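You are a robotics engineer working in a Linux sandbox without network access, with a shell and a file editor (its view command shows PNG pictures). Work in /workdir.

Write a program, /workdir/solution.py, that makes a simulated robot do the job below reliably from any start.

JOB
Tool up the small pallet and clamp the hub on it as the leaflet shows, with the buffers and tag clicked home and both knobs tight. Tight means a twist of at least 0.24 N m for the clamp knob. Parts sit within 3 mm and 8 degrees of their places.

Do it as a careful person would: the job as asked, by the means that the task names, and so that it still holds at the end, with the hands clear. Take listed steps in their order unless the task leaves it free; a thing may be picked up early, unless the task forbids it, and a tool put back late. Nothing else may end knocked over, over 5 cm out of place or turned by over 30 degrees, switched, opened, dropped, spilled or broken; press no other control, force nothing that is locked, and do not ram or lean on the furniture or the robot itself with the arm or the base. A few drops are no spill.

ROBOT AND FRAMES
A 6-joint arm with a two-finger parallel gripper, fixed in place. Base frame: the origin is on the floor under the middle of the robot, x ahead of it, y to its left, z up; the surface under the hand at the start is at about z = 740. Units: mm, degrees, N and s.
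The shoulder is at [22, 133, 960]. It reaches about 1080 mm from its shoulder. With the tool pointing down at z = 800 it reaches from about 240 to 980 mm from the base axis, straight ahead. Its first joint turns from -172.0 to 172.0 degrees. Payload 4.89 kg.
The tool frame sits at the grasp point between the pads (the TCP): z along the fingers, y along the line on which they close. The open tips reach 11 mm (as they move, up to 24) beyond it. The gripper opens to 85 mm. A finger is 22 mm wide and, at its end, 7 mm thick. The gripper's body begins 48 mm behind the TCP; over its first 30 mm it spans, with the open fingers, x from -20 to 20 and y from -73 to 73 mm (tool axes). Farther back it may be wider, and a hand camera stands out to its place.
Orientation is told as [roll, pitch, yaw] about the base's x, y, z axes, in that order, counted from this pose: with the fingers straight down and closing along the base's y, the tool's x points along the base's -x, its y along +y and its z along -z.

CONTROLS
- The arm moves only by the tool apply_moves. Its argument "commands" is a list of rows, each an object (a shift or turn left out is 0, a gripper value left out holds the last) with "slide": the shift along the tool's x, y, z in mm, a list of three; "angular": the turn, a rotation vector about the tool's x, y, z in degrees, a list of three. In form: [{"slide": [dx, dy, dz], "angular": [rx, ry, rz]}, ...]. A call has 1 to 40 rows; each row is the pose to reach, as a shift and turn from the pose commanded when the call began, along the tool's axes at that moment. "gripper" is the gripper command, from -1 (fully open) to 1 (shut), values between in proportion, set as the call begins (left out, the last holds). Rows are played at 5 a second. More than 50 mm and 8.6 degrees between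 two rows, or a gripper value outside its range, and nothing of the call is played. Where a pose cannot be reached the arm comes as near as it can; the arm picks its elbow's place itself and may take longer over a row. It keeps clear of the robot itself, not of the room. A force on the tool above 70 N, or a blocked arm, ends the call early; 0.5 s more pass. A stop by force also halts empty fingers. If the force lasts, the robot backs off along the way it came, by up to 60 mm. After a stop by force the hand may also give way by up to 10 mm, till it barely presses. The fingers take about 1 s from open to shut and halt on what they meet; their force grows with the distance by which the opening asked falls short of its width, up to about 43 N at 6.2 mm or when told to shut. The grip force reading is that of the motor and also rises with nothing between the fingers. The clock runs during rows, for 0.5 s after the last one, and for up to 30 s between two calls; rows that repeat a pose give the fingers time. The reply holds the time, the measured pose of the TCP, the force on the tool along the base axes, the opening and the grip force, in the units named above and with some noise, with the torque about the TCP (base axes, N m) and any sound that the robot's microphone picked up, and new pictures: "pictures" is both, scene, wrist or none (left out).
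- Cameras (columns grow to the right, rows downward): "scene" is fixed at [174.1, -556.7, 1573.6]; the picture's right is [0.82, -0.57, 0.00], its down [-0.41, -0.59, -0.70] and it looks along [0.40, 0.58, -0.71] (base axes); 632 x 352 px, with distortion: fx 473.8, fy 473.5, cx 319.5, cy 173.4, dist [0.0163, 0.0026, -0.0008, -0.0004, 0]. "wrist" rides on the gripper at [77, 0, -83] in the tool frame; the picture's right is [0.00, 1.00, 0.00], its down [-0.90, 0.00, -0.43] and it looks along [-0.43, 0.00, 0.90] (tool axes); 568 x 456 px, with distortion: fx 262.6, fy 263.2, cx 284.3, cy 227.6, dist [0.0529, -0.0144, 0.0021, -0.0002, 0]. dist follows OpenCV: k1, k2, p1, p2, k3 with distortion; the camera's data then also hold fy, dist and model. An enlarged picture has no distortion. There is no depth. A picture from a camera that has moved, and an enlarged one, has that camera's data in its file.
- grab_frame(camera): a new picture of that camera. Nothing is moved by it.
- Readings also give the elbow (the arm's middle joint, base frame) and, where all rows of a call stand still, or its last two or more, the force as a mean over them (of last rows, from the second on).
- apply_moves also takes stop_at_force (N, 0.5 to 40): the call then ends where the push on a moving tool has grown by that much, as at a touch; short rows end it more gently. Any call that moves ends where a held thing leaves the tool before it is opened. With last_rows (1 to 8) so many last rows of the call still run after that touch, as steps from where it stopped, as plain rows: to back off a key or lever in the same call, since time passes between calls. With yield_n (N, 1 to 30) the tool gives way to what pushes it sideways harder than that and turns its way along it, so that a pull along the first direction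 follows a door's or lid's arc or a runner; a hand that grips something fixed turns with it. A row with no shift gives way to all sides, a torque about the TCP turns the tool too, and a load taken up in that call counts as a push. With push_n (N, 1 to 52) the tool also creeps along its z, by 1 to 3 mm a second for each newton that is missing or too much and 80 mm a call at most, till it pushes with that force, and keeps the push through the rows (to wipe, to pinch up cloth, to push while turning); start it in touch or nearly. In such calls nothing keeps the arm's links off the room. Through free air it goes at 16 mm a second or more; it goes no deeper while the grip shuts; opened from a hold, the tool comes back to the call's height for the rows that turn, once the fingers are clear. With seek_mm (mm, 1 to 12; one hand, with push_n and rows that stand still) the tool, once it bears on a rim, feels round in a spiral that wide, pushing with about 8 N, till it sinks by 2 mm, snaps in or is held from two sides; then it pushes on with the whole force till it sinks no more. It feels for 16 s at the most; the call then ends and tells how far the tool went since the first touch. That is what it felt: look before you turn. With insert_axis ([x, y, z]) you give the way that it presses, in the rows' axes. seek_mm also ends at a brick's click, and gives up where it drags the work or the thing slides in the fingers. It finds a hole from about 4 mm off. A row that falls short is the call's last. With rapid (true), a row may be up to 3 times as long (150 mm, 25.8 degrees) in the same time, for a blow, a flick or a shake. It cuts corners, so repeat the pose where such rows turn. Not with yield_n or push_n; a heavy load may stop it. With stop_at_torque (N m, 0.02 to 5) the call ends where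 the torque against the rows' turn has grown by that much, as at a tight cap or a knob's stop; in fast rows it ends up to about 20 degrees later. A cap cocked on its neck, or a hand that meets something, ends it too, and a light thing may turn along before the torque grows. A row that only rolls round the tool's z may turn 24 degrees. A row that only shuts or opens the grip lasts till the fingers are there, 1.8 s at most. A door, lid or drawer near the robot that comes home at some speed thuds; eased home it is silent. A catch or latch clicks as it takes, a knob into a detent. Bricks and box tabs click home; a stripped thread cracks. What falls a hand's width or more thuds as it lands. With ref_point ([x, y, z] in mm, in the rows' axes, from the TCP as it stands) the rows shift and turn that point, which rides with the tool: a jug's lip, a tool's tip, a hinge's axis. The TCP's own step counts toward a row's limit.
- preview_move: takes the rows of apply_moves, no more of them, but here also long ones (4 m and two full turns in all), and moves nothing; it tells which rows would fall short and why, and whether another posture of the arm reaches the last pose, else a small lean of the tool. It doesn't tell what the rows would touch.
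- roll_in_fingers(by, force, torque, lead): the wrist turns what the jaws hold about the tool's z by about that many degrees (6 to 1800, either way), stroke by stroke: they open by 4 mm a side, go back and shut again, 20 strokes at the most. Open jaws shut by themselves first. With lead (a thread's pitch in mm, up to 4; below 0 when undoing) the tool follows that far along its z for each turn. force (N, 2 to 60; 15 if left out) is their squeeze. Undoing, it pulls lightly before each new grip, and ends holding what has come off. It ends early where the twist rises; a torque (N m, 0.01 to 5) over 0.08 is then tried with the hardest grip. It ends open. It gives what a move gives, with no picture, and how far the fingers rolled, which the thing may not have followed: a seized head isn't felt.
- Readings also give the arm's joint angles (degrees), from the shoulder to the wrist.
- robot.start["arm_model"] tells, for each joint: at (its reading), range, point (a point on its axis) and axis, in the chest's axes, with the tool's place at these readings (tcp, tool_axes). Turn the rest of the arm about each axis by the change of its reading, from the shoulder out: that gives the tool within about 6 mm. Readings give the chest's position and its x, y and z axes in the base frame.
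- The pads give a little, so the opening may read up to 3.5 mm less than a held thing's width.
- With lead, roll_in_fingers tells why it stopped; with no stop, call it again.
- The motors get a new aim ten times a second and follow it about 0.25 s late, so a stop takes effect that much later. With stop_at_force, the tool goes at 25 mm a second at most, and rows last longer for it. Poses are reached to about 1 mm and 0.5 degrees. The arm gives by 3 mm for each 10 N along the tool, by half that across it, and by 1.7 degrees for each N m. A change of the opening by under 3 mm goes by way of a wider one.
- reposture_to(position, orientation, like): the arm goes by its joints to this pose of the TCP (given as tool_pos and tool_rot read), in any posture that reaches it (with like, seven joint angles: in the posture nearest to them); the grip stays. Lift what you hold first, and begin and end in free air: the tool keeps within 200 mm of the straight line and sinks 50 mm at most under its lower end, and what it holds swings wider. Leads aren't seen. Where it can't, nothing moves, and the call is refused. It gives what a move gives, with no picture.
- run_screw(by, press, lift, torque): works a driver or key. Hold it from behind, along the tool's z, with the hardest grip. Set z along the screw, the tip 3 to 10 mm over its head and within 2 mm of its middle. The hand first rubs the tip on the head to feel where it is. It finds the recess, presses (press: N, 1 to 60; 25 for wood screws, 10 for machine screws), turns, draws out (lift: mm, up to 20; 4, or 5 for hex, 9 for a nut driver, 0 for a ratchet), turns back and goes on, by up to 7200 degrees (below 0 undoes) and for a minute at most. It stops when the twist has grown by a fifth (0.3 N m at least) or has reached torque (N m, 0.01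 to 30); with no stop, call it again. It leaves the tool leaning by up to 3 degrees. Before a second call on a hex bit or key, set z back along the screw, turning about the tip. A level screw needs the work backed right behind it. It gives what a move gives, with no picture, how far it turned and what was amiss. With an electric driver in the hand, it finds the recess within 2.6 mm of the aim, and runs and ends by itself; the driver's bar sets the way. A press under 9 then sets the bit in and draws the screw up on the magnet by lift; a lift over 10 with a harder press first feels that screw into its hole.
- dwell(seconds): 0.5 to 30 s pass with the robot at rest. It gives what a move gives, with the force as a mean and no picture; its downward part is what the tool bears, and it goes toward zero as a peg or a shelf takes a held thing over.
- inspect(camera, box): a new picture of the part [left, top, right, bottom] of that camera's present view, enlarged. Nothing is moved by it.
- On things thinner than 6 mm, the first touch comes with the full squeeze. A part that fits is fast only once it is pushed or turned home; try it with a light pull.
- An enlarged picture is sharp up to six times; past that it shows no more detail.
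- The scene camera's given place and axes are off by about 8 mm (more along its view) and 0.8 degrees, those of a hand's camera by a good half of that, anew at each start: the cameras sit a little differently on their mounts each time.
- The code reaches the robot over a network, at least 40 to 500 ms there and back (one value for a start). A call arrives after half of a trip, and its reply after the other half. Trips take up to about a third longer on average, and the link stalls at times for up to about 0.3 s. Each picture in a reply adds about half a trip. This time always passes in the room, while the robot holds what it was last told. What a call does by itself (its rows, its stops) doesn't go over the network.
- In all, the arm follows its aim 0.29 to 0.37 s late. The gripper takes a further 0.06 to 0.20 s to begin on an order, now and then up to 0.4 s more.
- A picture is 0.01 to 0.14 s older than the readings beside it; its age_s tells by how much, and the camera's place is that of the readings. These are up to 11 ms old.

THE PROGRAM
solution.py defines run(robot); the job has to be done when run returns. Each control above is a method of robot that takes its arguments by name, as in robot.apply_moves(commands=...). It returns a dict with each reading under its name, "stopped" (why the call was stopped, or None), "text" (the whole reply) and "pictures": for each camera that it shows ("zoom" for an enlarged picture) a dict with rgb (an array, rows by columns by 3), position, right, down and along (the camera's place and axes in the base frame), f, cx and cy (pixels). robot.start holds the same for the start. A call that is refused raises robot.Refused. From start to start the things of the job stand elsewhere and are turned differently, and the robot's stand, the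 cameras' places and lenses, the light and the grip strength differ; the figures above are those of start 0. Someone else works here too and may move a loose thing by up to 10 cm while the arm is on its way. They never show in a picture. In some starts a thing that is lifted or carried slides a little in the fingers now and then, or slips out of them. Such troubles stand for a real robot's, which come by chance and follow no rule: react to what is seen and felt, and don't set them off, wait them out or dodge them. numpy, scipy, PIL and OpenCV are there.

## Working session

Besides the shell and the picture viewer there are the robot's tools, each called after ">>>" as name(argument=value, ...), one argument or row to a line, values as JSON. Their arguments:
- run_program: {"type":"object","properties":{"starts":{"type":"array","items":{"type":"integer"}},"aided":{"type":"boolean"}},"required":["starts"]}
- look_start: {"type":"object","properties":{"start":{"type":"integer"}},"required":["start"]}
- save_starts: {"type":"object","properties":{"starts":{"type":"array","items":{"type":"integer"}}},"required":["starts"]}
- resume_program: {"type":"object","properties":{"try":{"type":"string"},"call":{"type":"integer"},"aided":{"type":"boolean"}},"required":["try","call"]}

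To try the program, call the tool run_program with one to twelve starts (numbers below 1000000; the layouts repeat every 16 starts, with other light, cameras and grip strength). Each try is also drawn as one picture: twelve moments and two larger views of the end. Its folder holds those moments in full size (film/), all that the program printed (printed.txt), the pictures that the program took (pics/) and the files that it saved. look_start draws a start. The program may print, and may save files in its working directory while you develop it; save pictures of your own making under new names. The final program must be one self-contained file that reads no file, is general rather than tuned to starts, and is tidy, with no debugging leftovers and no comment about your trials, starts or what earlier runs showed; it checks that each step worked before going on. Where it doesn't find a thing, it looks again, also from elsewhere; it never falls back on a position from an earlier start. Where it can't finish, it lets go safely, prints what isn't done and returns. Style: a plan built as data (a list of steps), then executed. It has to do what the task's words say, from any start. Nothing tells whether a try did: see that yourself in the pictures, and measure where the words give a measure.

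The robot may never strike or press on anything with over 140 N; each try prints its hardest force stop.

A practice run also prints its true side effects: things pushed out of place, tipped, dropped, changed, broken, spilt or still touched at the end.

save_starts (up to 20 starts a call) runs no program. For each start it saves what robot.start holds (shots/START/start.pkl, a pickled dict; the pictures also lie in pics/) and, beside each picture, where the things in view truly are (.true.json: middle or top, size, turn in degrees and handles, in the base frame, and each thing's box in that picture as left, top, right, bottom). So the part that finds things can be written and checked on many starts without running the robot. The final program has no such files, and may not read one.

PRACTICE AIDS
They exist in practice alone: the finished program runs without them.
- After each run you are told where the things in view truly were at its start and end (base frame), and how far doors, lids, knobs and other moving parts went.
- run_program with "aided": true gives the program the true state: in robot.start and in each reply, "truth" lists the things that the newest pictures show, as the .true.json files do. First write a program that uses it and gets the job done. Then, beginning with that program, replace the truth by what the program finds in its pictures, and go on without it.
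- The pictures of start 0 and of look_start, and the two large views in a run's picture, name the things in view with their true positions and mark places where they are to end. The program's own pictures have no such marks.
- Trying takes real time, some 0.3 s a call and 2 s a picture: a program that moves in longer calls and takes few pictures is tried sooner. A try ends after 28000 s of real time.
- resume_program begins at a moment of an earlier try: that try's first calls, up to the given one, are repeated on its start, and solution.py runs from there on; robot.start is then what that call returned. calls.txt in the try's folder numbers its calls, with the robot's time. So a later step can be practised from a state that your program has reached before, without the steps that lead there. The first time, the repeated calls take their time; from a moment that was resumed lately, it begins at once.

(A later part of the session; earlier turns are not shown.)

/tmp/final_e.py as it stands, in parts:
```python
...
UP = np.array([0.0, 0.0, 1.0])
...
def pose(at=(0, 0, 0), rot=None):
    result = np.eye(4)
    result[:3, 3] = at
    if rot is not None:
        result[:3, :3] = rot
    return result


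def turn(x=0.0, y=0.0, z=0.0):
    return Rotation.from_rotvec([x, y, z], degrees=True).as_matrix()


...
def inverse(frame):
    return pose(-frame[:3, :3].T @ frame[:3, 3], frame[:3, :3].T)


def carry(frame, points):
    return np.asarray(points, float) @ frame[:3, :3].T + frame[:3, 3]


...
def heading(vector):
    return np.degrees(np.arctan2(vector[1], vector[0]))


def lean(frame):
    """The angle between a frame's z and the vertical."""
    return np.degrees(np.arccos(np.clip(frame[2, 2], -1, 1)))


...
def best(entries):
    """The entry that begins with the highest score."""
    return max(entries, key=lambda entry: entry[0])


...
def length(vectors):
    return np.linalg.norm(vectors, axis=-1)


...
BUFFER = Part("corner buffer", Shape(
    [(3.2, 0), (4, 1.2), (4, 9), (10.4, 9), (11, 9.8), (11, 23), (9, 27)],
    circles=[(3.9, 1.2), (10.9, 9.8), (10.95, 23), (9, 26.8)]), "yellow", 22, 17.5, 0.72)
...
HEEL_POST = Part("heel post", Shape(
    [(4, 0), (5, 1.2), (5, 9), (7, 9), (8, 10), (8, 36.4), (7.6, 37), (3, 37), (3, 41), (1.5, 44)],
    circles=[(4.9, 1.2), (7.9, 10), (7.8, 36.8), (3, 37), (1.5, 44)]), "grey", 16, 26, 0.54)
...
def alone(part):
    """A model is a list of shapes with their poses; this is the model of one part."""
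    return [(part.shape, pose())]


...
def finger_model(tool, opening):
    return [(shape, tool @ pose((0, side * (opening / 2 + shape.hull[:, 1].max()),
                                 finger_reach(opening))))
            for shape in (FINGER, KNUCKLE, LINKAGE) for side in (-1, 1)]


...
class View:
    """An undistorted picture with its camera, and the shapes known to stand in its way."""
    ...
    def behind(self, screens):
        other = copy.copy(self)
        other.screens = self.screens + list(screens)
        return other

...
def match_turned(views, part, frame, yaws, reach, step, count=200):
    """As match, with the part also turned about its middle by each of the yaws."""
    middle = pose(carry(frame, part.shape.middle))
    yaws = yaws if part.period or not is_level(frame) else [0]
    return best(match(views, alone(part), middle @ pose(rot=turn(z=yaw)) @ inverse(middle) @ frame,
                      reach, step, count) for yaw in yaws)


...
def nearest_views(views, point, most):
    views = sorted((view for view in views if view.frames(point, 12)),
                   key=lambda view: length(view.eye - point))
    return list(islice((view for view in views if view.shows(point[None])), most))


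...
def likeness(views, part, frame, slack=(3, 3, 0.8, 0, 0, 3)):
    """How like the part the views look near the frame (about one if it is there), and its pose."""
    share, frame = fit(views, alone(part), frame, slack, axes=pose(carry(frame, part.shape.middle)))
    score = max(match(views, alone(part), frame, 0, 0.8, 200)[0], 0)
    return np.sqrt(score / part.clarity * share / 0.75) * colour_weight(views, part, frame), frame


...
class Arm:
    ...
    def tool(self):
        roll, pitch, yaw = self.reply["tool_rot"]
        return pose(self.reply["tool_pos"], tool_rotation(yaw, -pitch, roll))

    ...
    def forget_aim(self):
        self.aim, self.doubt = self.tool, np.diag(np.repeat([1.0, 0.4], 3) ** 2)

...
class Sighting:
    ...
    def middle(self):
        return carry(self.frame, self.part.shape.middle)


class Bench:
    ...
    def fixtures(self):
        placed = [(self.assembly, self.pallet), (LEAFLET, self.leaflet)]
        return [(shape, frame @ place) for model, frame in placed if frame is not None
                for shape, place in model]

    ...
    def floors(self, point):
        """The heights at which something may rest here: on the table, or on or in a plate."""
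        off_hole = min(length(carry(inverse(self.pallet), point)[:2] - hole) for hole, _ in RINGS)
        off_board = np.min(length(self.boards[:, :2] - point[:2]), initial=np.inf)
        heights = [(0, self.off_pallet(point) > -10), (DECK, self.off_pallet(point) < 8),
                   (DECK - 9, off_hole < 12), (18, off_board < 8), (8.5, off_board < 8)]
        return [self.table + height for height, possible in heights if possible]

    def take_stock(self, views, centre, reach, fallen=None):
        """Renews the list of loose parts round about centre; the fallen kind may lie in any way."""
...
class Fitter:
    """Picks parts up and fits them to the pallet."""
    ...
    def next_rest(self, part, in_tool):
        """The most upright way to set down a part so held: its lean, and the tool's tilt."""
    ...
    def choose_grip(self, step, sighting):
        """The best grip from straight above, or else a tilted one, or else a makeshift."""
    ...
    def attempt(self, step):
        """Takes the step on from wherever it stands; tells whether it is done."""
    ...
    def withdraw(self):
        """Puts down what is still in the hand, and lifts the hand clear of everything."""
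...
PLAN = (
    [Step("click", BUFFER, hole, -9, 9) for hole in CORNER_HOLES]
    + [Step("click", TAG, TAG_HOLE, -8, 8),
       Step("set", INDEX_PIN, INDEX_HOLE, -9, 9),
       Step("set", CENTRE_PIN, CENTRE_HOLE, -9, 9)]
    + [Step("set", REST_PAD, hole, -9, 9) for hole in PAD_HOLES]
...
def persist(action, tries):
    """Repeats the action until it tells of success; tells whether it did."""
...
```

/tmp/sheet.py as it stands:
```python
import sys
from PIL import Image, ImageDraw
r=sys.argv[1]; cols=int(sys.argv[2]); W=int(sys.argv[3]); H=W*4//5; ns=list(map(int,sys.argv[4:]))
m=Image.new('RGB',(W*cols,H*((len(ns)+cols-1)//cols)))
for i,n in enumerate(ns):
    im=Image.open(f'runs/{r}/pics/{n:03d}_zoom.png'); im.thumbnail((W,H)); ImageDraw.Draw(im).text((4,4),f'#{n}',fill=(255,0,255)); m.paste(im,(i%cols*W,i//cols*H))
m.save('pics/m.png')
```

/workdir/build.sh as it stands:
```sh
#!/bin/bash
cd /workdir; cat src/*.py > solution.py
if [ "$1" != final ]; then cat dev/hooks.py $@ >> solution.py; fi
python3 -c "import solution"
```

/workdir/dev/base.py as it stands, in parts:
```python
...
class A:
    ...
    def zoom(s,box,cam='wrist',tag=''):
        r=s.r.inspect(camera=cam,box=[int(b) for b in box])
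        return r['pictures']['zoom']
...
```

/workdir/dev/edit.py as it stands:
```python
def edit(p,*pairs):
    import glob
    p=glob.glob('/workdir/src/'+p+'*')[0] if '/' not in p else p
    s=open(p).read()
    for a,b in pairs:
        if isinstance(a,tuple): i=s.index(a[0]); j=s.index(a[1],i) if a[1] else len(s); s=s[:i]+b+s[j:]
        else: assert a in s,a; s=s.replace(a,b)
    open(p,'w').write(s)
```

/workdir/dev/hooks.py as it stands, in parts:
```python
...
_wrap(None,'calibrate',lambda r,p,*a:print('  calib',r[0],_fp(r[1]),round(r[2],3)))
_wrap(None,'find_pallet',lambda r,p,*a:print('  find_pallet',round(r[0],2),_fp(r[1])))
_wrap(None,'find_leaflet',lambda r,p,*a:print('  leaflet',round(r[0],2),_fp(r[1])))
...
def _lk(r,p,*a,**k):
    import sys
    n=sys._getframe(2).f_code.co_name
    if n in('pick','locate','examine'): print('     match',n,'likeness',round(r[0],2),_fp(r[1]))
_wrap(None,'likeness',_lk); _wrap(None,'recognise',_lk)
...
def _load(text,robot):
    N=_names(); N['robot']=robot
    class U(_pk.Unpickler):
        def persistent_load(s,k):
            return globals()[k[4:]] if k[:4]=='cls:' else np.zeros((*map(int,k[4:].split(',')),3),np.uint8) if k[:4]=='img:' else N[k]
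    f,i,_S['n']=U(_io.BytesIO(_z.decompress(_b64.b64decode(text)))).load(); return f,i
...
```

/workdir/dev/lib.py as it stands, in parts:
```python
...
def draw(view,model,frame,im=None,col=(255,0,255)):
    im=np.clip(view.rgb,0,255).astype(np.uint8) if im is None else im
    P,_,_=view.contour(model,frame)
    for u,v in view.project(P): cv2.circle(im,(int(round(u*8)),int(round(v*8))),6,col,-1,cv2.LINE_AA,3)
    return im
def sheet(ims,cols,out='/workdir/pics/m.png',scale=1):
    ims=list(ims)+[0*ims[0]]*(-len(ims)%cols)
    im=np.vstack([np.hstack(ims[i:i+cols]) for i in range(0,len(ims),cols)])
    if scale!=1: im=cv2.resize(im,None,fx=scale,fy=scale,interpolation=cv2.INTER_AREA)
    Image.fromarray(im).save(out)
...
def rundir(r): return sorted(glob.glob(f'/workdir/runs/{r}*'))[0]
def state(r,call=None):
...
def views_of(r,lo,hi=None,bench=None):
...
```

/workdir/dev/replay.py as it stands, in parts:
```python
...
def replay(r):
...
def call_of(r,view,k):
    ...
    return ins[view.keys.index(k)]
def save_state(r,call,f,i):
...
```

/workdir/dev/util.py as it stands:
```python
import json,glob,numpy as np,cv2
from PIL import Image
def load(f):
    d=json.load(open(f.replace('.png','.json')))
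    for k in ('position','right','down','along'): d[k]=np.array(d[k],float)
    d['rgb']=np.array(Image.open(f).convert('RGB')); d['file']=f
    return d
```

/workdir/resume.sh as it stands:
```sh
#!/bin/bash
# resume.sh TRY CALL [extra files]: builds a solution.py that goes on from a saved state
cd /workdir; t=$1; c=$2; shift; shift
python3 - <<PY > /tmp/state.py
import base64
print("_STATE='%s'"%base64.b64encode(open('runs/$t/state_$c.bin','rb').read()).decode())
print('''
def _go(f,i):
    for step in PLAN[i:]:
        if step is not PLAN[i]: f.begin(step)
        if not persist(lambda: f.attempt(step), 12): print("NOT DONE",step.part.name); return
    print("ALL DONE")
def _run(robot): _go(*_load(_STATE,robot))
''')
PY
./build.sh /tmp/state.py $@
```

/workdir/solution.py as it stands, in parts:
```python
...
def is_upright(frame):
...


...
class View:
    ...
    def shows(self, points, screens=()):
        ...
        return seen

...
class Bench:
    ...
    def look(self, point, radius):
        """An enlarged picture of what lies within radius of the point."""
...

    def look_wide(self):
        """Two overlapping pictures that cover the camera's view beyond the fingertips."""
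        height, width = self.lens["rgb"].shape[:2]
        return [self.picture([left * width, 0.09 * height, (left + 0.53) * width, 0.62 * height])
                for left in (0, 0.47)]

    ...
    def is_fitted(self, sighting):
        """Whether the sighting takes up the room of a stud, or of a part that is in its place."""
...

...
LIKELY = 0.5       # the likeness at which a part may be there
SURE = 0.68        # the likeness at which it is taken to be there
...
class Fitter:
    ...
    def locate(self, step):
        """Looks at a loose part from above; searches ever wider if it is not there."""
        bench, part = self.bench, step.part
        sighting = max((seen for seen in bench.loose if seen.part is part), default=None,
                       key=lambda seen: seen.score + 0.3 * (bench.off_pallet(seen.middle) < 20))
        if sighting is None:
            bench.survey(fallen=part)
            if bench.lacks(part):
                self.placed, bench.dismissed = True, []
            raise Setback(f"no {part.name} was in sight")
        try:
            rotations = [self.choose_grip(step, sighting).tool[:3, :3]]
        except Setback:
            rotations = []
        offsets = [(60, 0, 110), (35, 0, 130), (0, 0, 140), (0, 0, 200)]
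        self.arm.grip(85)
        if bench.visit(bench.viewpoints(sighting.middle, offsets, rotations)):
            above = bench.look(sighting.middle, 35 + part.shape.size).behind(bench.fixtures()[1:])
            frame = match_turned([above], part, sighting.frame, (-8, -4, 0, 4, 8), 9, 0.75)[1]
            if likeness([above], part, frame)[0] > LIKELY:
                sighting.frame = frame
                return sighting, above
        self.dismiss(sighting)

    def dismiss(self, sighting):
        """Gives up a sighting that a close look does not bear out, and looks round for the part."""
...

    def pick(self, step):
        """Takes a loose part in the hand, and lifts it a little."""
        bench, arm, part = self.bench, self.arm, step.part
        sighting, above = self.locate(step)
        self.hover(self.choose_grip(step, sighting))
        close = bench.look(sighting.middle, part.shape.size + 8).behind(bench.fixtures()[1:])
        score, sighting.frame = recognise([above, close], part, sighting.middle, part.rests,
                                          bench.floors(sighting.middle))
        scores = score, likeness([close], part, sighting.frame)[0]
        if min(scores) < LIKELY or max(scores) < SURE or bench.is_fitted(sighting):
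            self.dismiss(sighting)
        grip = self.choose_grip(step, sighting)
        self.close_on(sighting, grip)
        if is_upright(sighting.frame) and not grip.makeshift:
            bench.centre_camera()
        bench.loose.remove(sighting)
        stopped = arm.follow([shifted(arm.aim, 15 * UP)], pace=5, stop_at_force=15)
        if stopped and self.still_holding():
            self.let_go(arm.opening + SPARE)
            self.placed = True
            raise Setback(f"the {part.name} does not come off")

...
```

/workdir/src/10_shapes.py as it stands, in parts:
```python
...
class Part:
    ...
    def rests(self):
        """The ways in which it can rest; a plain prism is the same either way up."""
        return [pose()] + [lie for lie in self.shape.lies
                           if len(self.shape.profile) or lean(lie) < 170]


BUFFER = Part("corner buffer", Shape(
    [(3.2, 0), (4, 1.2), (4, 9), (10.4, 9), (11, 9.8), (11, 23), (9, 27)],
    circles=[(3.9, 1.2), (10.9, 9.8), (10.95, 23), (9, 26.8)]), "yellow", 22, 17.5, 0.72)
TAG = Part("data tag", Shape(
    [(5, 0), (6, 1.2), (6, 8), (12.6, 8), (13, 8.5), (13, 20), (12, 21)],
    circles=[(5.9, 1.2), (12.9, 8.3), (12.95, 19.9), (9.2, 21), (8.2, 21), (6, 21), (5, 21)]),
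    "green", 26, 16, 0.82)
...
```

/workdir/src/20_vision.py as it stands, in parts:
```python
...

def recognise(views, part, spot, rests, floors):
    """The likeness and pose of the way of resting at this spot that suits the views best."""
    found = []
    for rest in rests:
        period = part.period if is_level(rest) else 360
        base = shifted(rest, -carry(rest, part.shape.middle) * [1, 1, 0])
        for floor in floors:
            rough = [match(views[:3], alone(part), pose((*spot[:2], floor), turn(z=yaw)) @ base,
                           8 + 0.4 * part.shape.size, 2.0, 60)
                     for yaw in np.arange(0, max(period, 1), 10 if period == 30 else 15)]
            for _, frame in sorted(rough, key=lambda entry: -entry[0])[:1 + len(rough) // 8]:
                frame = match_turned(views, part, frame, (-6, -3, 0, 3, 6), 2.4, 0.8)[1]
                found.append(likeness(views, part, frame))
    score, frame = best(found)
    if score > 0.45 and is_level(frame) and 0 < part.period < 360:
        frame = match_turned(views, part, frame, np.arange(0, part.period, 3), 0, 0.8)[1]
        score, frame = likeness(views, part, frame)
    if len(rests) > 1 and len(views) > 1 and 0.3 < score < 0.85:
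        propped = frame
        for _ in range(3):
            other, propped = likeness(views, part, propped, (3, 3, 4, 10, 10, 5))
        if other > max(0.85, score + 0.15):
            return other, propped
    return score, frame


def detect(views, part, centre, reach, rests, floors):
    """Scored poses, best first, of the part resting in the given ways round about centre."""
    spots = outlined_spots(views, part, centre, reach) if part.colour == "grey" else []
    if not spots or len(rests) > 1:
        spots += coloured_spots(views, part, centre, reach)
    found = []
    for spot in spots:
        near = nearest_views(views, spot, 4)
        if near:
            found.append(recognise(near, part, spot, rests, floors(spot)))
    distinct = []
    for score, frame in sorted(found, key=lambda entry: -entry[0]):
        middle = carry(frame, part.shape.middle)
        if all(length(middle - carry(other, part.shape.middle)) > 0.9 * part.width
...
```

```bash
cd /workdir && python3 - <<'E'
exec(open('dev/edit.py').read())
edit('10',('''                           if len(self.shape.profile) or lean(lie) < 170]
''','''                           if len(self.shape.profile) or lean(lie) < 170]

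    @property
    def slants(self):
        """The ways in which it may be propped against something."""
        rotations = [turn(x=-angle) for angle in (18, 36, 54, 72, 108, 126, 144, 162)]
        return [pose(-(self.shape.hull @ rotation[2]).min() * UP, rotation)
                for rotation in rotations]
'''))
edit('20',('''def recognise(views, part, spot, rests, floors):
    """The likeness and pose of the way of resting at this spot that suits the views best."""
''','''def best_rest(views, part, spot, rests, floors):
    """The likeness and pose of the way of resting at this spot that suits the views best."""
'''),('''        score, frame = likeness(views, part, frame)
    if len(rests) > 1 and len(views) > 1 and 0.3 < score < 0.85:
        propped = frame
        for _ in range(3):
            other, propped = likeness(views, part, propped, (3, 3, 4, 10, 10, 5))
        if other > max(0.85, score + 0.15):
            return other, propped
    return score, frame
''','''        score, frame = likeness(views, part, frame)
    return score, frame


def free_likeness(views, part, frame):
    """As likeness, with the part free to lean and to rise off its floor."""
    for _ in range(3):
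        score, frame = likeness(views, part, frame, (3, 3, 4, 10, 10, 5))
    return score, frame


def recognise(views, part, spot, rests, floors):
    """As best_rest; but a fallen part that suits no way of resting may be propped up."""
    score, frame = best_rest(views, part, spot, rests, floors)
    if len(rests) > 1 and len(views) > 1 and 0.3 < score < 0.85:
        guesses = [frame]
        if score > 0.45:
            guesses.append(best_rest(views, part, spot, part.slants, floors)[1])
        other, propped = best(free_likeness(views, part, guess) for guess in guesses)
        if other > max(0.85, score + 0.15):
            return other, propped
    return score, frame
'''))
E
cat > /tmp/r1.py <<'E'
exec(open('/workdir/dev/replay.py').read())
b,view=replay('061_start400068')
for ks,c in (((80,81,83,84,87,88),(800,30,740.)),((173,174,176,177,179,180),(812,122,740.))):
  vs=[view(k) for k in ks]
  for part in (HEEL_POST,BUFFER):
    t=time.process_time()
    b.take_stock(vs,np.array(c),240,fallen=part); print('cpu',time.process_time()-t)
    for s in b.loose:
        if s.part is part: print(s.middle.round(1),round(lean(s.frame),1),round(s.score,2))
  spot=np.array([816,118,752.]); near=nearest_views([v.behind(b.fixtures()[1:]) for v in vs],spot,4)
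  sc,fr=best_rest(near,BUFFER,spot,BUFFER.slants,b.floors(spot)); print('slant',sc,lean(fr)); sc,fr=free_likeness(near,BUFFER,fr); print('free',sc,lean(fr),carry(fr,BUFFER.shape.middle))
s=min((s for s in b.loose if s.part is BUFFER),key=lambda s:length(s.middle[:2]-(816,118)))
v=view(170).behind(b.fixtures()[1:])
frame = match_turned([v], BUFFER, s.frame, (-8, -4, 0, 4, 8), 9, 0.75)[1]
print(likeness([v],BUFFER,frame)[0])
f=Fitter(b); g=f.choose_grip(PLAN[3],s); print(g.tilt,g.makeshift,g.width,heading(g.tool[:3,1]),f.next_rest(BUFFER,inverse(g.tool)@s.frame))
E
python3 /tmp/r1.py
```

```text
cpu 120.604296902
[708.  225.4 762.5] 0.0 1.03
[810.  -76.4 762.6] 0.0 0.95
cpu 18.17857744699998
[773.7  74.8 754.6] 0.0 1.03
[461.6  69.  754.1] 0.0 1.01
[709.4 143.6 754.4] 0.0 1.01
[812.2 122.5 751.5] 51.3 0.67
slant 0.7488855013441602 107.9999999852206
free 0.7851138665941508 102.68342058712246 [814.84 118.91 753.52]
cpu 105.83245576299998
[707.9 225.3 762.7] 0.0 1.03
[810.1 -76.2 762.7] 0.0 1.01
cpu 13.921691931999987
[642.7 160.7 761.1] 0.0 1.13
[461.6  69.  754.1] 0.0 1.01
[809.3 121.4 754. ] 0.0 0.62
slant 0.7531312602129224 107.99999997777573
free 0.7966902987718395 102.64519759665878 [814.81 118.96 753.53]
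0.5616027127279858
0 False 22 69.99965406517116 (0.0, np.float64(-3.729127229235019e-09))
```

```bash
cd /workdir && python3 - <<'E'
exec(open('dev/edit.py').read())
edit('20',('''        if score > 0.45:
            guesses''','''        if score > 0.5:
            guesses'''),('''        if other > max(0.85, score + 0.15):''','''        if other > max(0.85 if part.colour == "grey" else 0.7, score + 0.08):'''))
E
python3 /tmp/r1.py; ls /tmp/*.py dev | tr '\n' ' '
```

```text
cpu 72.137381072
[708.  225.4 762.5] 0.0 1.03
[810.  -76.4 762.6] 0.0 0.95
cpu 16.935603994999994
[773.7  74.8 754.6] 0.0 1.03
[461.6  69.  754.1] 0.0 1.01
[709.4 143.6 754.4] 0.0 1.01
[814.8 118.9 753.5] 102.8 0.79
slant 0.7488855013441602 107.9999999852206
free 0.7851138665941508 102.68342058712246 [814.84 118.91 753.52]
cpu 68.85240543499998
[707.9 225.3 762.7] 0.0 1.03
[810.1 -76.2 762.7] 0.0 1.01
cpu 15.372751531000006
[642.7 160.7 761.1] 0.0 1.13
[461.6  69.  754.1] 0.0 1.01
[814.8 119.  753.5] 102.6 0.8
slant 0.7531312602129224 107.99999997777573
free 0.7966902987718395 102.64519759665878 [814.81 118.96 753.53]
0.7770848446753222
38 False 22 63.627731726803724 (0.0, np.float64(-64.56276742873374))
/tmp/cal.py /tmp/cal2.py /tmp/cal3.py /tmp/cal4.py /tmp/cal5.py /tmp/clicks.py /tmp/e.py /tmp/fin.py /tmp/final_a.py /tmp/final_b.py /tmp/final_c.py /tmp/final_d.py /tmp/final_e.py /tmp/list.py /tmp/padchk.py /tmp/pull.py /tmp/push.py /tmp/r1.py /tmp/seq.py /tmp/sheet.py /tmp/slide.py /tmp/state.py /tmp/t.py /tmp/t2.py /tmp/t3.py /tmp/t4.py /tmp/t5.py /tmp/t6.py /tmp/t_cc.py /tmp/t_cov.py /tmp/t_g.py /tmp/t_hub.py /tmp/t_hub2.py /tmp/t_mem.py /tmp/t_miss.py /tmp/t_v.py /tmp/x_hub.py /tmp/x_knob.py /tmp/x_knob2.py /tmp/x_sync.py /tmp/x_wig.py  dev: ba.py base.py bias.py edit.py he0.npy hooks.py knobs.py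 lib.py mont.py picks.py pics.py prof.py replay.py short.sh slides.py t_cal.py t_exam.py t_rank.py t_rest.py t_share.py t_slide.py t_stock.py t_survey.py twist.py util.py x_back.py x_drop.py x_torque.py 
```

```bash
cd /workdir && ./build.sh
```

```text
(no output)
```

>>> run_program(
  starts=[400068],
)

```text
start 400068: the program ran to its end; ended at 47 s after 40 calls; force stops 0; side effects: none; picture: runs/062_start400068/film.png
truly, at the start (base frame, mm): small pallet middle [559.0, 252.0, 773.0], turned -80.0 degrees; rest pad middle [547.0, 636.0, 752.0], turned 120.0 degrees; rest pad middle [638.0, 438.0, 752.0], turned -11.0 degrees; rest pad middle [534.0, 581.0, 752.0], turned -170.0 degrees; centre pin middle [686.0, 670.0, 763.0], turned -42.0 degrees; index pin middle [707.0, 280.0, 758.0], turned -110.0 degrees; heel post middle [708.0, 224.0, 762.0], turned 36.0 degrees; strap clamp middle [533.0, 471.0, 746.0], turned -15.0 degrees; heel post middle [811.0, -77.0, 762.0], turned 12.0 degrees; strap clamp middle [524.0, -104.0, 746.0], turned 12.0 degrees; flanged hub middle [764.0, 585.0, 756.0], turned -89.0 degrees; corner buffer middle [809.0, -27.0, 753.0], turned -6.0 degrees; corner buffer middle [774.0, 74.0, 753.0], turned -35.0 degrees; corner buffer middle [710.0, 143.0, 753.0], turned 101.0 degrees; corner buffer middle [462.0, 68.0, 753.0], turned -98.0 degrees; data tag middle [608.0, -192.0, 750.0], turned -151.0 degrees
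truly, at the end (base frame, mm): small pallet middle [559.0, 252.0, 773.0], turned -80.0 degrees; rest pad middle [547.0, 636.0, 752.0], turned 120.0 degrees; rest pad middle [638.0, 438.0, 752.0], turned -11.0 degrees; rest pad middle [534.0, 581.0, 752.0], turned -170.0 degrees; centre pin middle [686.0, 670.0, 763.0], turned -42.0 degrees; heel post middle [708.0, 224.0, 762.0], turned 36.0 degrees; strap clamp middle [533.0, 471.0, 746.0], turned -15.0 degrees; heel post middle [811.0, -77.0, 762.0], turned 12.0 degrees; strap clamp middle [524.0, -104.0, 746.0], turned 12.0 degrees; flanged hub middle [764.0, 585.0, 756.0], turned -89.0 degrees; corner buffer middle [809.0, -27.0, 753.0], turned -6.0 degrees; corner buffer middle [774.0, 74.0, 753.0], turned -35.0 degrees; corner buffer middle [710.0, 143.0, 753.0], turned 101.0 degrees; corner buffer middle [462.0, 68.0, 753.0], turned -98.0 degrees; data tag middle [608.0, -192.0, 750.0], turned -151.0 degrees; clamp knob middle [766.0, 247.0, 753.0], turned 134.0 degrees
                                                                                                                                                                                                                                                                                                                                                                                                                                                                                                                                                                                                                                                                                                                                                                                                                                                                                                                                                                                                                                                                                                                                                                                                                                                                                                                                                                                                        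                                                                                                                                                                                                                                                                                                                                                                                                                                                                                                                                                                                                                                                                                                                                                                                                                                                                                                                                                                                                                                                                                                                                                             calls 40 pics 26 cpu 2 real 27
```

```bash
cd /workdir && grep -v "^      #" runs/062_start400068/printed.txt | cut -c1-200 | head -30
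```

```text
CRASH Traceback (most recent call last):
  File "solution.py", line 1942, in run
    try: _run(_R(robot))
         ~~~~^^^^^^^^^^^
  File "solution.py", line 1852, in run
    if persist(lambda: bench.survey() or bench.loose, 3):
       ~~~~~~~^^^^^^^^^^^^^^^^^^^^^^^^^^^^^^^^^^^^^^^^^^
  File "solution.py", line 1841, in persist
    if action():
       ~~~~~~^^
  File "solution.py", line 1852, in <lambda>
    if persist(lambda: bench.survey() or bench.loose, 3):
                       ~~~~~~~~~~~~^^
  File "solution.py", line 1215, in survey
    score, pallet = find_pallet(views, self.assembly, self.on_table(self.centre), 600,
                    ~~~~~~~~~~~^^^^^^^^^^^^^^^^^^^^^^^^^^^^^^^^^^^^^^^^^^^^^^^^^^^^^^^
                                rises=range(-24, 25, 8))
                                ^^^^^^^^^^^^^^^^^^^^^^^^
  File "solution.py", line 1876, in g
    if after: after(r,pre,*a,**k)
              ~~~~~^^^^^^^^^^^^^^
TypeError: <lambda>() got an unexpected keyword argument 'rises'




                                                                                                                                                                                                        
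```

```bash
cd /workdir && sed -i "s/lambda r,p,\*a:print('  find_pallet'/lambda r,p,*a,**k:print('  find_pallet'/" dev/hooks.py && ./build.sh
```

```text
(no output)
```

>>> run_program(
  starts=[400068],
)

```text
start 400068: the program ran to its end; ended at 1266 s after 523 calls; force stops 0; side effects: none; picture: runs/063_start400068/film.png
truly, at the start (base frame, mm): small pallet middle [559.0, 252.0, 773.0], turned -80.0 degrees; rest pad middle [547.0, 636.0, 752.0], turned 120.0 degrees; rest pad middle [638.0, 438.0, 752.0], turned -11.0 degrees; rest pad middle [534.0, 581.0, 752.0], turned -170.0 degrees; centre pin middle [686.0, 670.0, 763.0], turned -42.0 degrees; index pin middle [707.0, 280.0, 758.0], turned -110.0 degrees; heel post middle [708.0, 224.0, 762.0], turned 36.0 degrees; strap clamp middle [533.0, 471.0, 746.0], turned -15.0 degrees; heel post middle [811.0, -77.0, 762.0], turned 12.0 degrees; strap clamp middle [524.0, -104.0, 746.0], turned 12.0 degrees; flanged hub middle [764.0, 585.0, 756.0], turned -89.0 degrees; corner buffer middle [809.0, -27.0, 753.0], turned -6.0 degrees; corner buffer middle [774.0, 74.0, 753.0], turned -35.0 degrees; corner buffer middle [710.0, 143.0, 753.0], turned 101.0 degrees; corner buffer middle [462.0, 68.0, 753.0], turned -98.0 degrees; data tag middle [608.0, -192.0, 750.0], turned -151.0 degrees
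truly, at the end (base frame, mm): small pallet middle [557.0, 254.0, 773.0], turned -80.0 degrees; rest pad middle [544.0, 220.0, 758.0], turned -144.0 degrees; centre pin middle [558.0, 254.0, 769.0], turned -72.0 degrees; index pin middle [522.0, 248.0, 764.0], turned -113.0 degrees; heel post middle [574.0, 159.0, 768.0], turned -45.0 degrees; strap clamp middle [570.0, 185.0, 789.0], turned -80.0 degrees; heel post middle [541.0, 349.0, 768.0], turned 123.0 degrees; strap clamp middle [545.0, 324.0, 789.0], turned 101.0 degrees; flanged hub middle [557.0, 255.0, 787.0], turned -80.0 degrees; corner buffer middle [472.0, 346.0, 760.0], turned 104.0 degrees; corner buffer middle [606.0, 370.0, 760.0], turned 36.0 degrees; corner buffer middle [642.0, 161.0, 760.0], turned 101.0 degrees; corner buffer middle [508.0, 138.0, 760.0], turned -168.0 degrees; data tag middle [483.0, 297.0, 759.0], turned -101.0 degrees; clamp knob middle [568.0, 191.0, 808.0], turned 10.0 degrees; clamp knob middle [546.0, 317.0, 808.0], turned 175.0 degrees
                                                                                                                                                                                                                                                                                                                                                                                                                                                                                                                                                                                                                                                                                                                                                                                                                                                                                                                                                                                                                                                                                                                                                                                                                                                                                                                                                                                                 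                                                                                                                                                                                                                                                                                                                                                                                                                                                                                                                                                                                                                                                                                                                                                                                                                                                                                                                                                                                                                                                                                                                                                              calls 523 pics 169 cpu 100 real 1006
```

```bash
cd /workdir && grep -n -E "^==|Setback|stock|set_down|LEAN|twist|tooled|Not done|reseat" runs/063_start400068/printed.txt | cut -c1-220 | head -50
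```

```text
57:  stock strap clamp 1.17 [ 523. -104.  746.]; strap clamp 1.17 [533. 471. 747.]; clamp knob 1.15 [780. 142. 754.]; clamp knob 1.12 [765. 247. 753.]; data tag 1.12 [ 607. -192.  751.]; flanged hub 1.10 [764. 585. 756.]
58:== corner buffer (-106, -68) call 52 t77.7 cpu44
105:== corner buffer (106, -68) call 76 t150.8 cpu46
149:== corner buffer (106, 68) call 98 t187.2 cpu47
193:== corner buffer (-106, 68) call 120 t221.2 cpu49
237:== data tag (-56, -66) call 142 t257.8 cpu51
281:== index pin (0, -35) call 164 t296.3 cpu53
325:== centre pin (0, 0) call 186 t331.2 cpu55
369:== rest pad (0, 36) call 208 t371.0 cpu59
391:  stock strap clamp 1.17 [532. 472. 746.]; flanged hub 1.07 [764. 586. 755.]; rest pad 1.05 [533. 582. 753.]; rest pad 1.00 [636. 439. 752.]; rest pad 0.89 [523. 721. 748.] LEAN90
392:Setback: the rest pad was not where it had been seen.
393:== rest pad (0, 36) call 224 t391.7 cpu72
437:== rest pad (-31.18, -18) call 246 t439.0 cpu74
481:== rest pad (31.18, -18) call 268 t473.7 cpu76
499:  set_down [-12.94  -0.07  27.83] ax[52.6  0. ] yaw90.1
508:== rest pad (31.18, -18) call 285 t509.3 cpu77
555:== heel post (-96, 0) call 309 t553.2 cpu79
599:== heel post (96, 0) call 331 t591.7 cpu81
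643:== flanged hub (0, 0) call 353 t628.3 cpu82
687:== strap clamp (-71, 0) call 375 t670.9 cpu89
737:== strap clamp (71, 0) call 401 t723.4 cpu91
790:== clamp knob (-64, 0) call 429 t783.8 cpu93
826:      #449 t982.5 roll_ 0 {'by': 1800, 'force': 25, 'lead': 1.25, 'torque': 0.29} [546.5, 316.0, 832.3] [0.3, 0.4, -72.7] F [-0.3, -0.1, 0.2] Mz 0.04 o 48.9 the twist at the wrist rose to the torque asked for {'finge
837:== clamp knob (64, 0) call 454 t989.3 cpu95
873:      #474 t1196.8 roll_ 0 {'by': 1800, 'force': 25, 'lead': 1.25, 'torque': 0.29} [568.2, 190.5, 836.4] [0.4, 0.5, -54.4] F [0.8, 0.2, -0.2] Mz -0.01 o 49.0 the twist at the wrist rose to the torque asked for {'fing
884:== clamp knob (-64, 0) call 479 t1203.6 cpu98
908:The clamp knob at (-64, 0) took a twist of 0.43 N m.
909:== clamp knob (-64, 0) call 496 t1229.9 cpu99
918:== clamp knob (64, 0) call 499 t1233.4 cpu99
945:The clamp knob at (64, 0) took a twist of 0.41 N m.
946:== clamp knob (64, 0) call 519 t1259.8 cpu100
956:The pallet is tooled up, and the hub is clamped.
```

```bash
cd /workdir && cat > /tmp/r2.py <<'E'
exec(open('/workdir/dev/replay.py').read())
R='061_start400068'
b,view=replay(R)
for st in PLAN[:3]:
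    b.assembly.append((BUFFER.shape,st.place)); b.wanted.remove(BUFFER)
b.loose=[s for s in b.loose if s.part is not BUFFER]
b.take_stock([view(k) for k in (173,174,176,177,179,180)],np.array((812,122,740.)),240,fallen=BUFFER)
print([(s.part.name,s.middle.round()) for s in b.loose])
c=call_of(R,view,180); print(c)
f=Fitter(b); save_state(R,c,f,3)
E
python3 /tmp/r2.py; cat > /tmp/x_one.py <<'E'

def _run(robot):
    f,i=_load(_STATE,robot); f.arm.reply=robot.dwell(seconds=0.5); f.arm.forget_aim()
    print("DONE" if persist(lambda: f.attempt(PLAN[i]), 12) else "NOT DONE"); f.withdraw()
E
```

```text
[('strap clamp', array([ 523., -104.,  746.])), ('strap clamp', array([533., 471., 746.])), ('clamp knob', array([780., 143., 754.])), ('clamp knob', array([766., 248., 753.])), ('data tag', array([ 607., -191.,  751.])), ('flanged hub', array([764., 585., 756.])), ('rest pad', array([546., 637., 754.])), ('rest pad', array([534., 581., 754.])), ('rest pad', array([637., 439., 753.])), ('index pin', array([707., 280., 759.])), ('heel post', array([708., 225., 763.])), ('heel post', array([810., -76., 763.])), ('centre pin', array([685., 670., 764.])), ('corner buffer', array([815., 119., 754.]))]
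155
```

```bash
cd /workdir && ./resume.sh 061_start400068 155 /tmp/x_one.py
```

```text
(no output)
```

>>> resume_program(
  try="061_start400068",
  call=155,
)

```text
start 400068: the program ran to its end; ended at 963 s after 268 calls; force stops 0; side effects: none; picture: runs/064_start400068/film.png
truly, at the start (base frame, mm): small pallet middle [559.0, 252.0, 773.0], turned -80.0 degrees; rest pad middle [547.0, 636.0, 752.0], turned 120.0 degrees; rest pad middle [638.0, 438.0, 752.0], turned -11.0 degrees; rest pad middle [534.0, 581.0, 752.0], turned -170.0 degrees; centre pin middle [686.0, 670.0, 763.0], turned -42.0 degrees; index pin middle [707.0, 280.0, 758.0], turned -110.0 degrees; heel post middle [708.0, 224.0, 762.0], turned 36.0 degrees; strap clamp middle [533.0, 471.0, 746.0], turned -15.0 degrees; heel post middle [811.0, -77.0, 762.0], turned 12.0 degrees; strap clamp middle [524.0, -104.0, 746.0], turned 12.0 degrees; flanged hub middle [764.0, 585.0, 756.0], turned -89.0 degrees; corner buffer middle [809.0, -27.0, 753.0], turned -6.0 degrees; corner buffer middle [774.0, 74.0, 753.0], turned -35.0 degrees; corner buffer middle [710.0, 143.0, 753.0], turned 101.0 degrees; corner buffer middle [462.0, 68.0, 753.0], turned -98.0 degrees; data tag middle [608.0, -192.0, 750.0], turned -151.0 degrees
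truly, at the end (base frame, mm): small pallet middle [558.0, 253.0, 773.0], turned -80.0 degrees; rest pad middle [547.0, 636.0, 752.0], turned 120.0 degrees; rest pad middle [638.0, 438.0, 752.0], turned -11.0 degrees; rest pad middle [534.0, 581.0, 752.0], turned -170.0 degrees; centre pin middle [686.0, 670.0, 763.0], turned -42.0 degrees; heel post middle [708.0, 224.0, 762.0], turned 36.0 degrees; strap clamp middle [533.0, 471.0, 746.0], turned -15.0 degrees; heel post middle [811.0, -77.0, 762.0], turned 12.0 degrees; strap clamp middle [524.0, -104.0, 746.0], turned 12.0 degrees; flanged hub middle [764.0, 585.0, 756.0], turned -89.0 degrees; corner buffer middle [816.0, 118.0, 753.0], turned 52.0 degrees; corner buffer middle [473.0, 346.0, 760.0], turned 76.0 degrees; corner buffer middle [643.0, 160.0, 760.0], turned 51.0 degrees; corner buffer middle [509.0, 137.0, 760.0], turned 172.0 degrees; data tag middle [608.0, -192.0, 750.0], turned -151.0 degrees; clamp knob middle [766.0, 247.0, 753.0], turned 134.0 degrees
                                                                                                                                                                                                                                                                                                                                                                                                                                                                                                                                                                                                                                                                                                                                                                                                                                                                                                                                                                                                                                                                                                                                                                                                                                                                                                                                                                                                        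                                                                                                                                                                                                                                                                                                                                                                                                                                                                                                                                                                                                                                                                                                                                                                                                                                                                                                                                                                                                                                                                                                                                                       calls 423 pics 152 cpu 760 real 1041
```

```bash
cd /workdir && grep -v -E "^      #|pallet|^ *$" runs/064_start400068/printed.txt | cut -c1-200 | head -70
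```

```text
== corner buffer (-106, 68) call 156 t286.9 cpu0
    grasp [-26.  38.] r 764 
     match locate likeness 0.74 [826.9 113.3 756.5] lean102.6 yaw63.6
    grasp [-26.  38.] r 764 
     match pick likeness 0.46 [827.8 111.4 742.3] lean51.3 yaw59.7
     match pick likeness 0.35 [827.5 111.3 742.2] lean51.3 yaw58.5
  stock clamp knob 1.17 [780. 143. 753.]; clamp knob 1.15 [766. 248. 753.]; index pin 1.03 [707. 280. 759.]; heel post 1.00 [708. 225. 762.]; heel post 1.00 [810. -77. 763.]; corner buffer 0.69 [815. 
Setback: the corner buffer was not where it had been seen.
== corner buffer (-106, 68) call 172 t306.8 cpu17
    grasp [-26.  38.] r 764 
     match locate likeness 0.72 [827.2 113.  756.2] lean103.0 yaw63.5
    grasp [-26.  38.] r 764 
     match pick likeness 0.45 [828.2 122.3 742.5] lean51.3 yaw97.0
     match pick likeness 0.41 [828.2 122.2 742.5] lean51.3 yaw96.1
  stock clamp knob 1.17 [780. 143. 753.]; clamp knob 1.17 [766. 248. 753.]; heel post 1.01 [708. 225. 763.]; index pin 0.98 [707. 280. 759.]; heel post 0.98 [810. -76. 763.]
Setback: the corner buffer was not where it had been seen.
== corner buffer (-106, 68) call 188 t341.7 cpu35
  stock strap clamp 1.19 [533. 471. 747.]; strap clamp 1.16 [ 523. -104.  747.]; clamp knob 1.14 [780. 143. 753.]; data tag 1.12 [ 607. -191.  751.]; clamp knob 1.10 [765. 247. 754.]; flanged hub 1.09
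Setback: no corner buffer was in sight.
== corner buffer (-106, 68) call 228 t407.1 cpu114
    grasp [-20.  -0.] r 624 
     match locate likeness 0.57 [ 604.1 -309.6  749.2] lean0.0 yaw0.0
    grasp [-20.  -0.] r 626 
     match pick likeness 0.64 [ 604.1 -310.5  740.3] lean0.0 yaw0.0
     match pick likeness 0.68 [ 603.9 -310.6  740.4] lean0.0 yaw0.0
  stock strap clamp 1.17 [ 523. -104.  747.]; data tag 1.13 [ 607. -191.  751.]; heel post 1.02 [810. -76. 762.]; corner buffer 0.66 [ 770. -344.  760.] LEAN90
Setback: the corner buffer was not where it had been seen.
== corner buffer (-106, 68) call 245 t471.9 cpu194
    grasp [170.  -0.] r 789 MAKESHIFT w27 [ 0.  0. -0.]
     match locate likeness 0.43 [ 769.2 -358.2  760.5] lean90.0 yaw-10.2
  stock 
Setback: the corner buffer was not where it had been seen.
== corner buffer (-106, 68) call 260 t523.3 cpu351
  stock strap clamp 1.19 [ 523. -104.  746.]; strap clamp 1.17 [533. 471. 747.]; clamp knob 1.15 [765. 248. 754.]; clamp knob 1.15 [780. 143. 753.]; flanged hub 1.11 [764. 585. 757.]; data tag 1.10 [ 
Setback: no corner buffer was in sight.
== corner buffer (-106, 68) call 300 t597.2 cpu440
     match examine likeness 0.02 [607.1 370.2 747.3] lean0.0 yaw-80.4
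    examine None 0.04
  stock strap clamp 1.18 [533. 472. 746.]; heel post 1.05 [708. 225. 762.]; corner buffer 0.63 [819. 117. 751.] LEAN51
  stock strap clamp 1.18 [ 523. -103.  747.]; corner buffer 0.73 [813. 123. 751.] LEAN51
Setback: the corner buffer does not sit in its place.
== corner buffer (-106, 68) call 323 t669.0 cpu479
    grasp [-51.  -0.] r 763 MAKESHIFT w26 [-7.  4. -3.]
     match locate likeness 0.48 [824.4 134.1 742.9] lean51.3 yaw130.2
  stock clamp knob 1.17 [780. 143. 753.]; clamp knob 1.16 [766. 248. 753.]; heel post 1.01 [810. -76. 763.]; index pin 0.99 [707. 280. 759.]; heel post 0.99 [708. 225. 763.]; corner buffer 0.69 [815. 
Setback: the corner buffer was not where it had been seen.
== corner buffer (-106, 68) call 336 t705.2 cpu498
    grasp [-26.  38.] r 764 
     match locate likeness 0.74 [827.  113.1 756.5] lean102.9 yaw63.5
    grasp [-26.  38.] r 764 
     match pick likeness 0.47 [797.5 128.  752.7] lean90.0 yaw-117.1
     match pick likeness 0.33 [797.6 128.1 753.1] lean90.0 yaw-116.2
  stock clamp knob 1.17 [780. 143. 754.]; clamp knob 1.16 [766. 248. 754.]; index pin 1.05 [707. 280. 759.]; heel post 0.99 [810. -76. 763.]; heel post 0.99 [708. 225. 763.]
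Setback: the corner buffer was not where it had been seen.
== corner buffer (-106, 68) call 352 t744.1 cpu524
  stock strap clamp 1.18 [533. 471. 747.]; strap clamp 1.17 [ 523. -104.  747.]; clamp knob 1.12 [780. 143. 753.]; flanged hub 1.12 [764. 586. 756.]; data tag 1.12 [ 607. -191.  751.]; clamp knob 1.11
Setback: no corner buffer was in sight.
== corner buffer (-106, 68) call 392 t820.0 cpu620
    grasp [-20.  -0.] r 623 
     match locate likeness 0.57 [ 604.  -310.   740.9] lean0.0 yaw-0.0
    grasp [-20.  -0.] r 626 
     match pick likeness 0.64 [ 604.  -310.5  740.1] lean0.0 yaw-0.0
     match pick likeness 0.66 [ 603.9 -310.7  740.1] lean0.0 yaw-0.0
  stock strap clamp 1.18 [ 523. -104.  746.]; data tag 1.13 [ 607. -191.  751.]; corner buffer 0.63 [ 740. -339.  770.] LEAN90
Setback: the corner buffer was not where it had been seen.
== corner buffer (-106, 68) call 409 t884.1 cpu666
    grasp [-100.   23.] r 760 
     match locate likeness 0.27 [ 743.1 -350.   769.6] lean90.0 yaw-2.1
  stock data tag 1.11 [ 607. -191.  751.]; corner buffer 0.61 [ 686. -329.  760.] LEAN90
Setback: the corner buffer was not where it had been seen.
```

```bash
cd /workdir && cat > /tmp/pk.py <<'E'
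import glob,re,collections,numpy as np
D=collections.defaultdict(list)
for f in sorted(glob.glob('runs/*/printed.txt')):
    if int(f[5:8])<14: continue
    L=open(f).read().split('\n'); part=None
    for i,l in enumerate(L):
        if l.startswith('=='): part=' '.join(l.split()[1:3])
        if 'match pick' in l and 'match pick' in L[i+1]:
            a,b=[float(x.split()[3]) for x in L[i:i+2]]; ln=float(re.findall(r'lean([\d.]+)',l)[0])
            ok=any('inhand' in x for x in L[i+2:i+12]) and not any('Setback' in x for x in L[i+2:i+8])
            D[part,'up' if ln<5 else 'lying',ok].append((max(a,b),min(a,b),f[5:8]))
for k in sorted(D):
    v=sorted(D[k]); print(k,len(v),v[:4] if k[2] else v[-5:])
E
python3 /tmp/pk.py
```

```text
Traceback (most recent call last):
  File "/tmp/pk.py", line 9, in <module>
    a,b=[float(x.split()[3]) for x in L[i:i+2]]; ln=float(re.findall(r'lean([\d.]+)',l)[0])
         ~~~~~^^^^^^^^^^^^^^
ValueError: could not convert string to float: '[0.'
```

```bash
cd /workdir && sed -i "s/if 'match pick' in l and 'match pick' in L\[i+1\]/if 'match pick likeness' in l and 'match pick likeness' in L[i+1]/" /tmp/pk.py && python3 /tmp/pk.py; ls runs/064_start400068/pics | head -8; python3 /tmp/sheet.py 064_start400068 2 568 $(ls runs/064_start400068/pics/*zoom.png | head -2 | xargs -n1 basename | cut -c1-3 | sed 's/^0*//')
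```

```text
('centre pin', 'up', True) 1 [(1.07, 1.04, '063')]
('clamp knob', 'lying', True) 2 [(1.02, 0.82, '036'), (1.05, 1.05, '036')]
('clamp knob', 'up', True) 4 [(1.09, 1.05, '063'), (1.1, 1.05, '063'), (1.11, 1.06, '036'), (1.11, 1.06, '036')]
('corner buffer', 'lying', False) 3 [(0.45, 0.41, '064'), (0.46, 0.35, '064'), (0.47, 0.33, '064')]
('corner buffer', 'up', False) 2 [(0.66, 0.64, '064'), (0.68, 0.64, '064')]
('corner buffer', 'up', True) 4 [(0.99, 0.92, '063'), (1.02, 0.97, '063'), (1.04, 0.93, '063'), (1.04, 0.94, '063')]
('data tag', 'up', True) 1 [(1.12, 1.11, '063')]
('flanged hub', 'up', True) 1 [(1.13, 1.09, '063')]
('heel post', 'up', True) 2 [(1.03, 0.95, '063'), (1.1, 1.08, '063')]
('index pin', 'up', True) 1 [(1.16, 1.05, '063')]
('rest pad', 'lying', True) 1 [(0.95, 0.95, '063')]
('rest pad', 'up', False) 1 [(0.49, 0.01, '063')]
('rest pad', 'up', True) 3 [(1.0, 0.99, '063'), (1.02, 1.02, '063'), (1.02, 1.02, '063')]
('strap clamp', 'up', True) 2 [(1.1, 1.1, '063'), (1.14, 1.1, '063')]
181_zoom.json
181_zoom.png
186_zoom.json
186_zoom.png
189_zoom.json
189_zoom.png
193_zoom.json
193_zoom.png
```

View /workdir/pics/m.png

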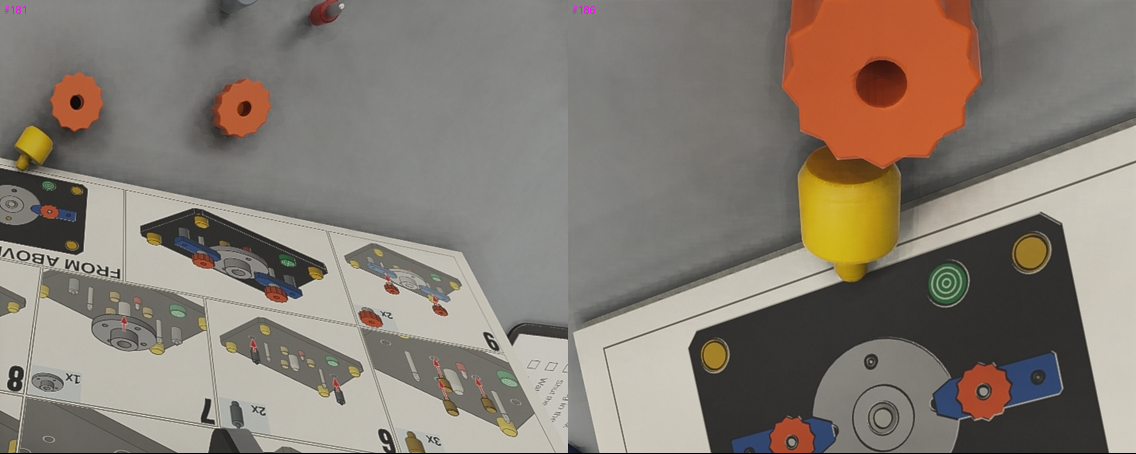

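```bash
cd /workdir && cat > /tmp/r3.py <<'E'
exec(open('/workdir/dev/lib.py').read())
f=state('064',156); b=f.bench
s=[x for x in b.loose if x.part is BUFFER][0]
V=[v.behind(b.fixtures()[1:]) for v in views_of('064',156,163,b)]
fs=sorted(glob.glob(rundir('064')+'/pics/*zoom.png'))
def view(k,op):
    v=View(load(f'{rundir("064")}/pics/{k}_zoom.png'),b.mount,b.tint); v.tool=v.given@inverse(b.camera_in_tool); v.screens=finger_model(v.tool,op); return v.behind(b.fixtures()[1:])
V=[view(186,85),view(189,34)]
others=[(o.part.shape,o.frame) for o in b.loose if o is not s and length(o.middle-s.middle)<100]
for VV in (V,[v.behind(others) for v in V]):
    sc,fr=free_likeness(VV,BUFFER,s.frame); print(sc,lean(fr),carry(fr,BUFFER.shape.middle),likeness(VV[1:],BUFFER,fr)[0])
    sc,fr=best_rest(VV,BUFFER,s.middle,BUFFER.slants,b.floors(s.middle)); print('slants',sc,lean(fr)); sc,fr=free_likeness(VV,BUFFER,fr); print(sc,lean(fr))
sheet([draw(v,alone(BUFFER),fr) for v in V],2)
E
python3 /tmp/r3.py
```

```text
0.6081774127147487 102.13310448137108 [815.   119.25 753.6 ] 0.3380914779427489
slants 0.5378792811723535 107.99999998285976
0.6075152654398953 102.12727035034709
0.8465922867486824 102.54590058526772 [815.11 119.16 753.54] 0.6769179697152075
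slants 0.7472078559811843 107.99999998415929
0.8405203352369902 102.46328512395054
```

View /workdir/pics/m.png

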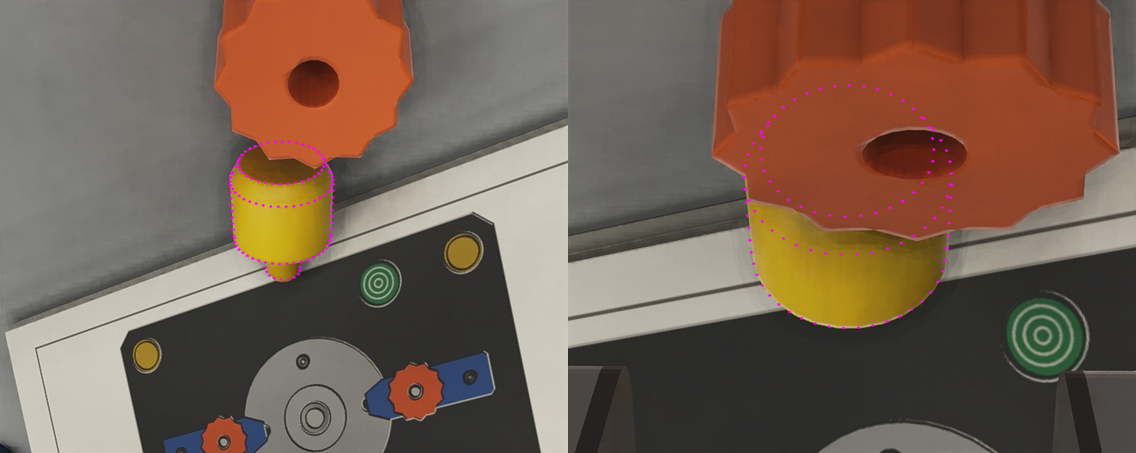

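```bash
cd /workdir && python3 - <<'E'
exec(open('dev/edit.py').read())
edit('40',('''    def look_wide(self):
''','''    def look_at(self, sighting, margin):
        """An enlarged picture of a loose part, with the things that may hide some of it."""
        others = [(other.part.shape, other.frame) for other in self.loose
                  if other.score > 0.85 and 0 < length(other.middle - sighting.middle) < 120]
        view = self.look(sighting.middle, sighting.part.shape.size + margin)
        return view.behind(self.fixtures()[1:] + others)

    def look_wide(self):
'''))
edit('50',('''            above = bench.look(sighting.middle, 35 + part.shape.size).behind(bench.fixtures()[1:])
''','''            above = bench.look_at(sighting, 35)
'''),('''    def pick(self, step):
''','''    def confirm(self, sighting, above):
        """Takes the part's exact pose with one more picture, from where the fingers set out."""
        bench, part, former = self.bench, sighting.part, sighting.frame
        close = bench.look_at(sighting, 8)
        score, sighting.frame = recognise([above, close], part, sighting.middle, part.rests,
                                          bench.floors(sighting.middle))
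        if score < SURE and not is_upright(former):
            score, sighting.frame = free_likeness([above, close], part, former)
        scores = [score]
        if close.shows(sighting.middle[None]):
            scores.append(likeness([close], part, sighting.frame)[0])
        plain = is_upright(sighting.frame) and part.colour != "grey"
        if min(scores) < LIKELY or max(scores) < SURE + 0.06 * plain or bench.is_fitted(sighting):
            self.dismiss(sighting)

    def pick(self, step):
'''),('''        close = bench.look(sighting.middle, part.shape.size + 8).behind(bench.fixtures()[1:])
        score, sighting.frame = recognise([above, close], part, sighting.middle, part.rests,
                                          bench.floors(sighting.middle))
        scores = score, likeness([close], part, sighting.frame)[0]
        if min(scores) < LIKELY or max(scores) < SURE or bench.is_fitted(sighting):
            self.dismiss(sighting)
        grip =''','''        self.confirm(sighting, above)
        grip ='''))
E
sed -i "s/in('pick','locate','examine')/in('confirm','locate','examine')/" dev/hooks.py; ./resume.sh 061_start400068 155 /tmp/x_one.py && sed -i 's/f.attempt(PLAN\[i\]), 12)/f.attempt(PLAN[i]), 6)/' solution.py /tmp/x_one.py
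```

```text
(no output)
```

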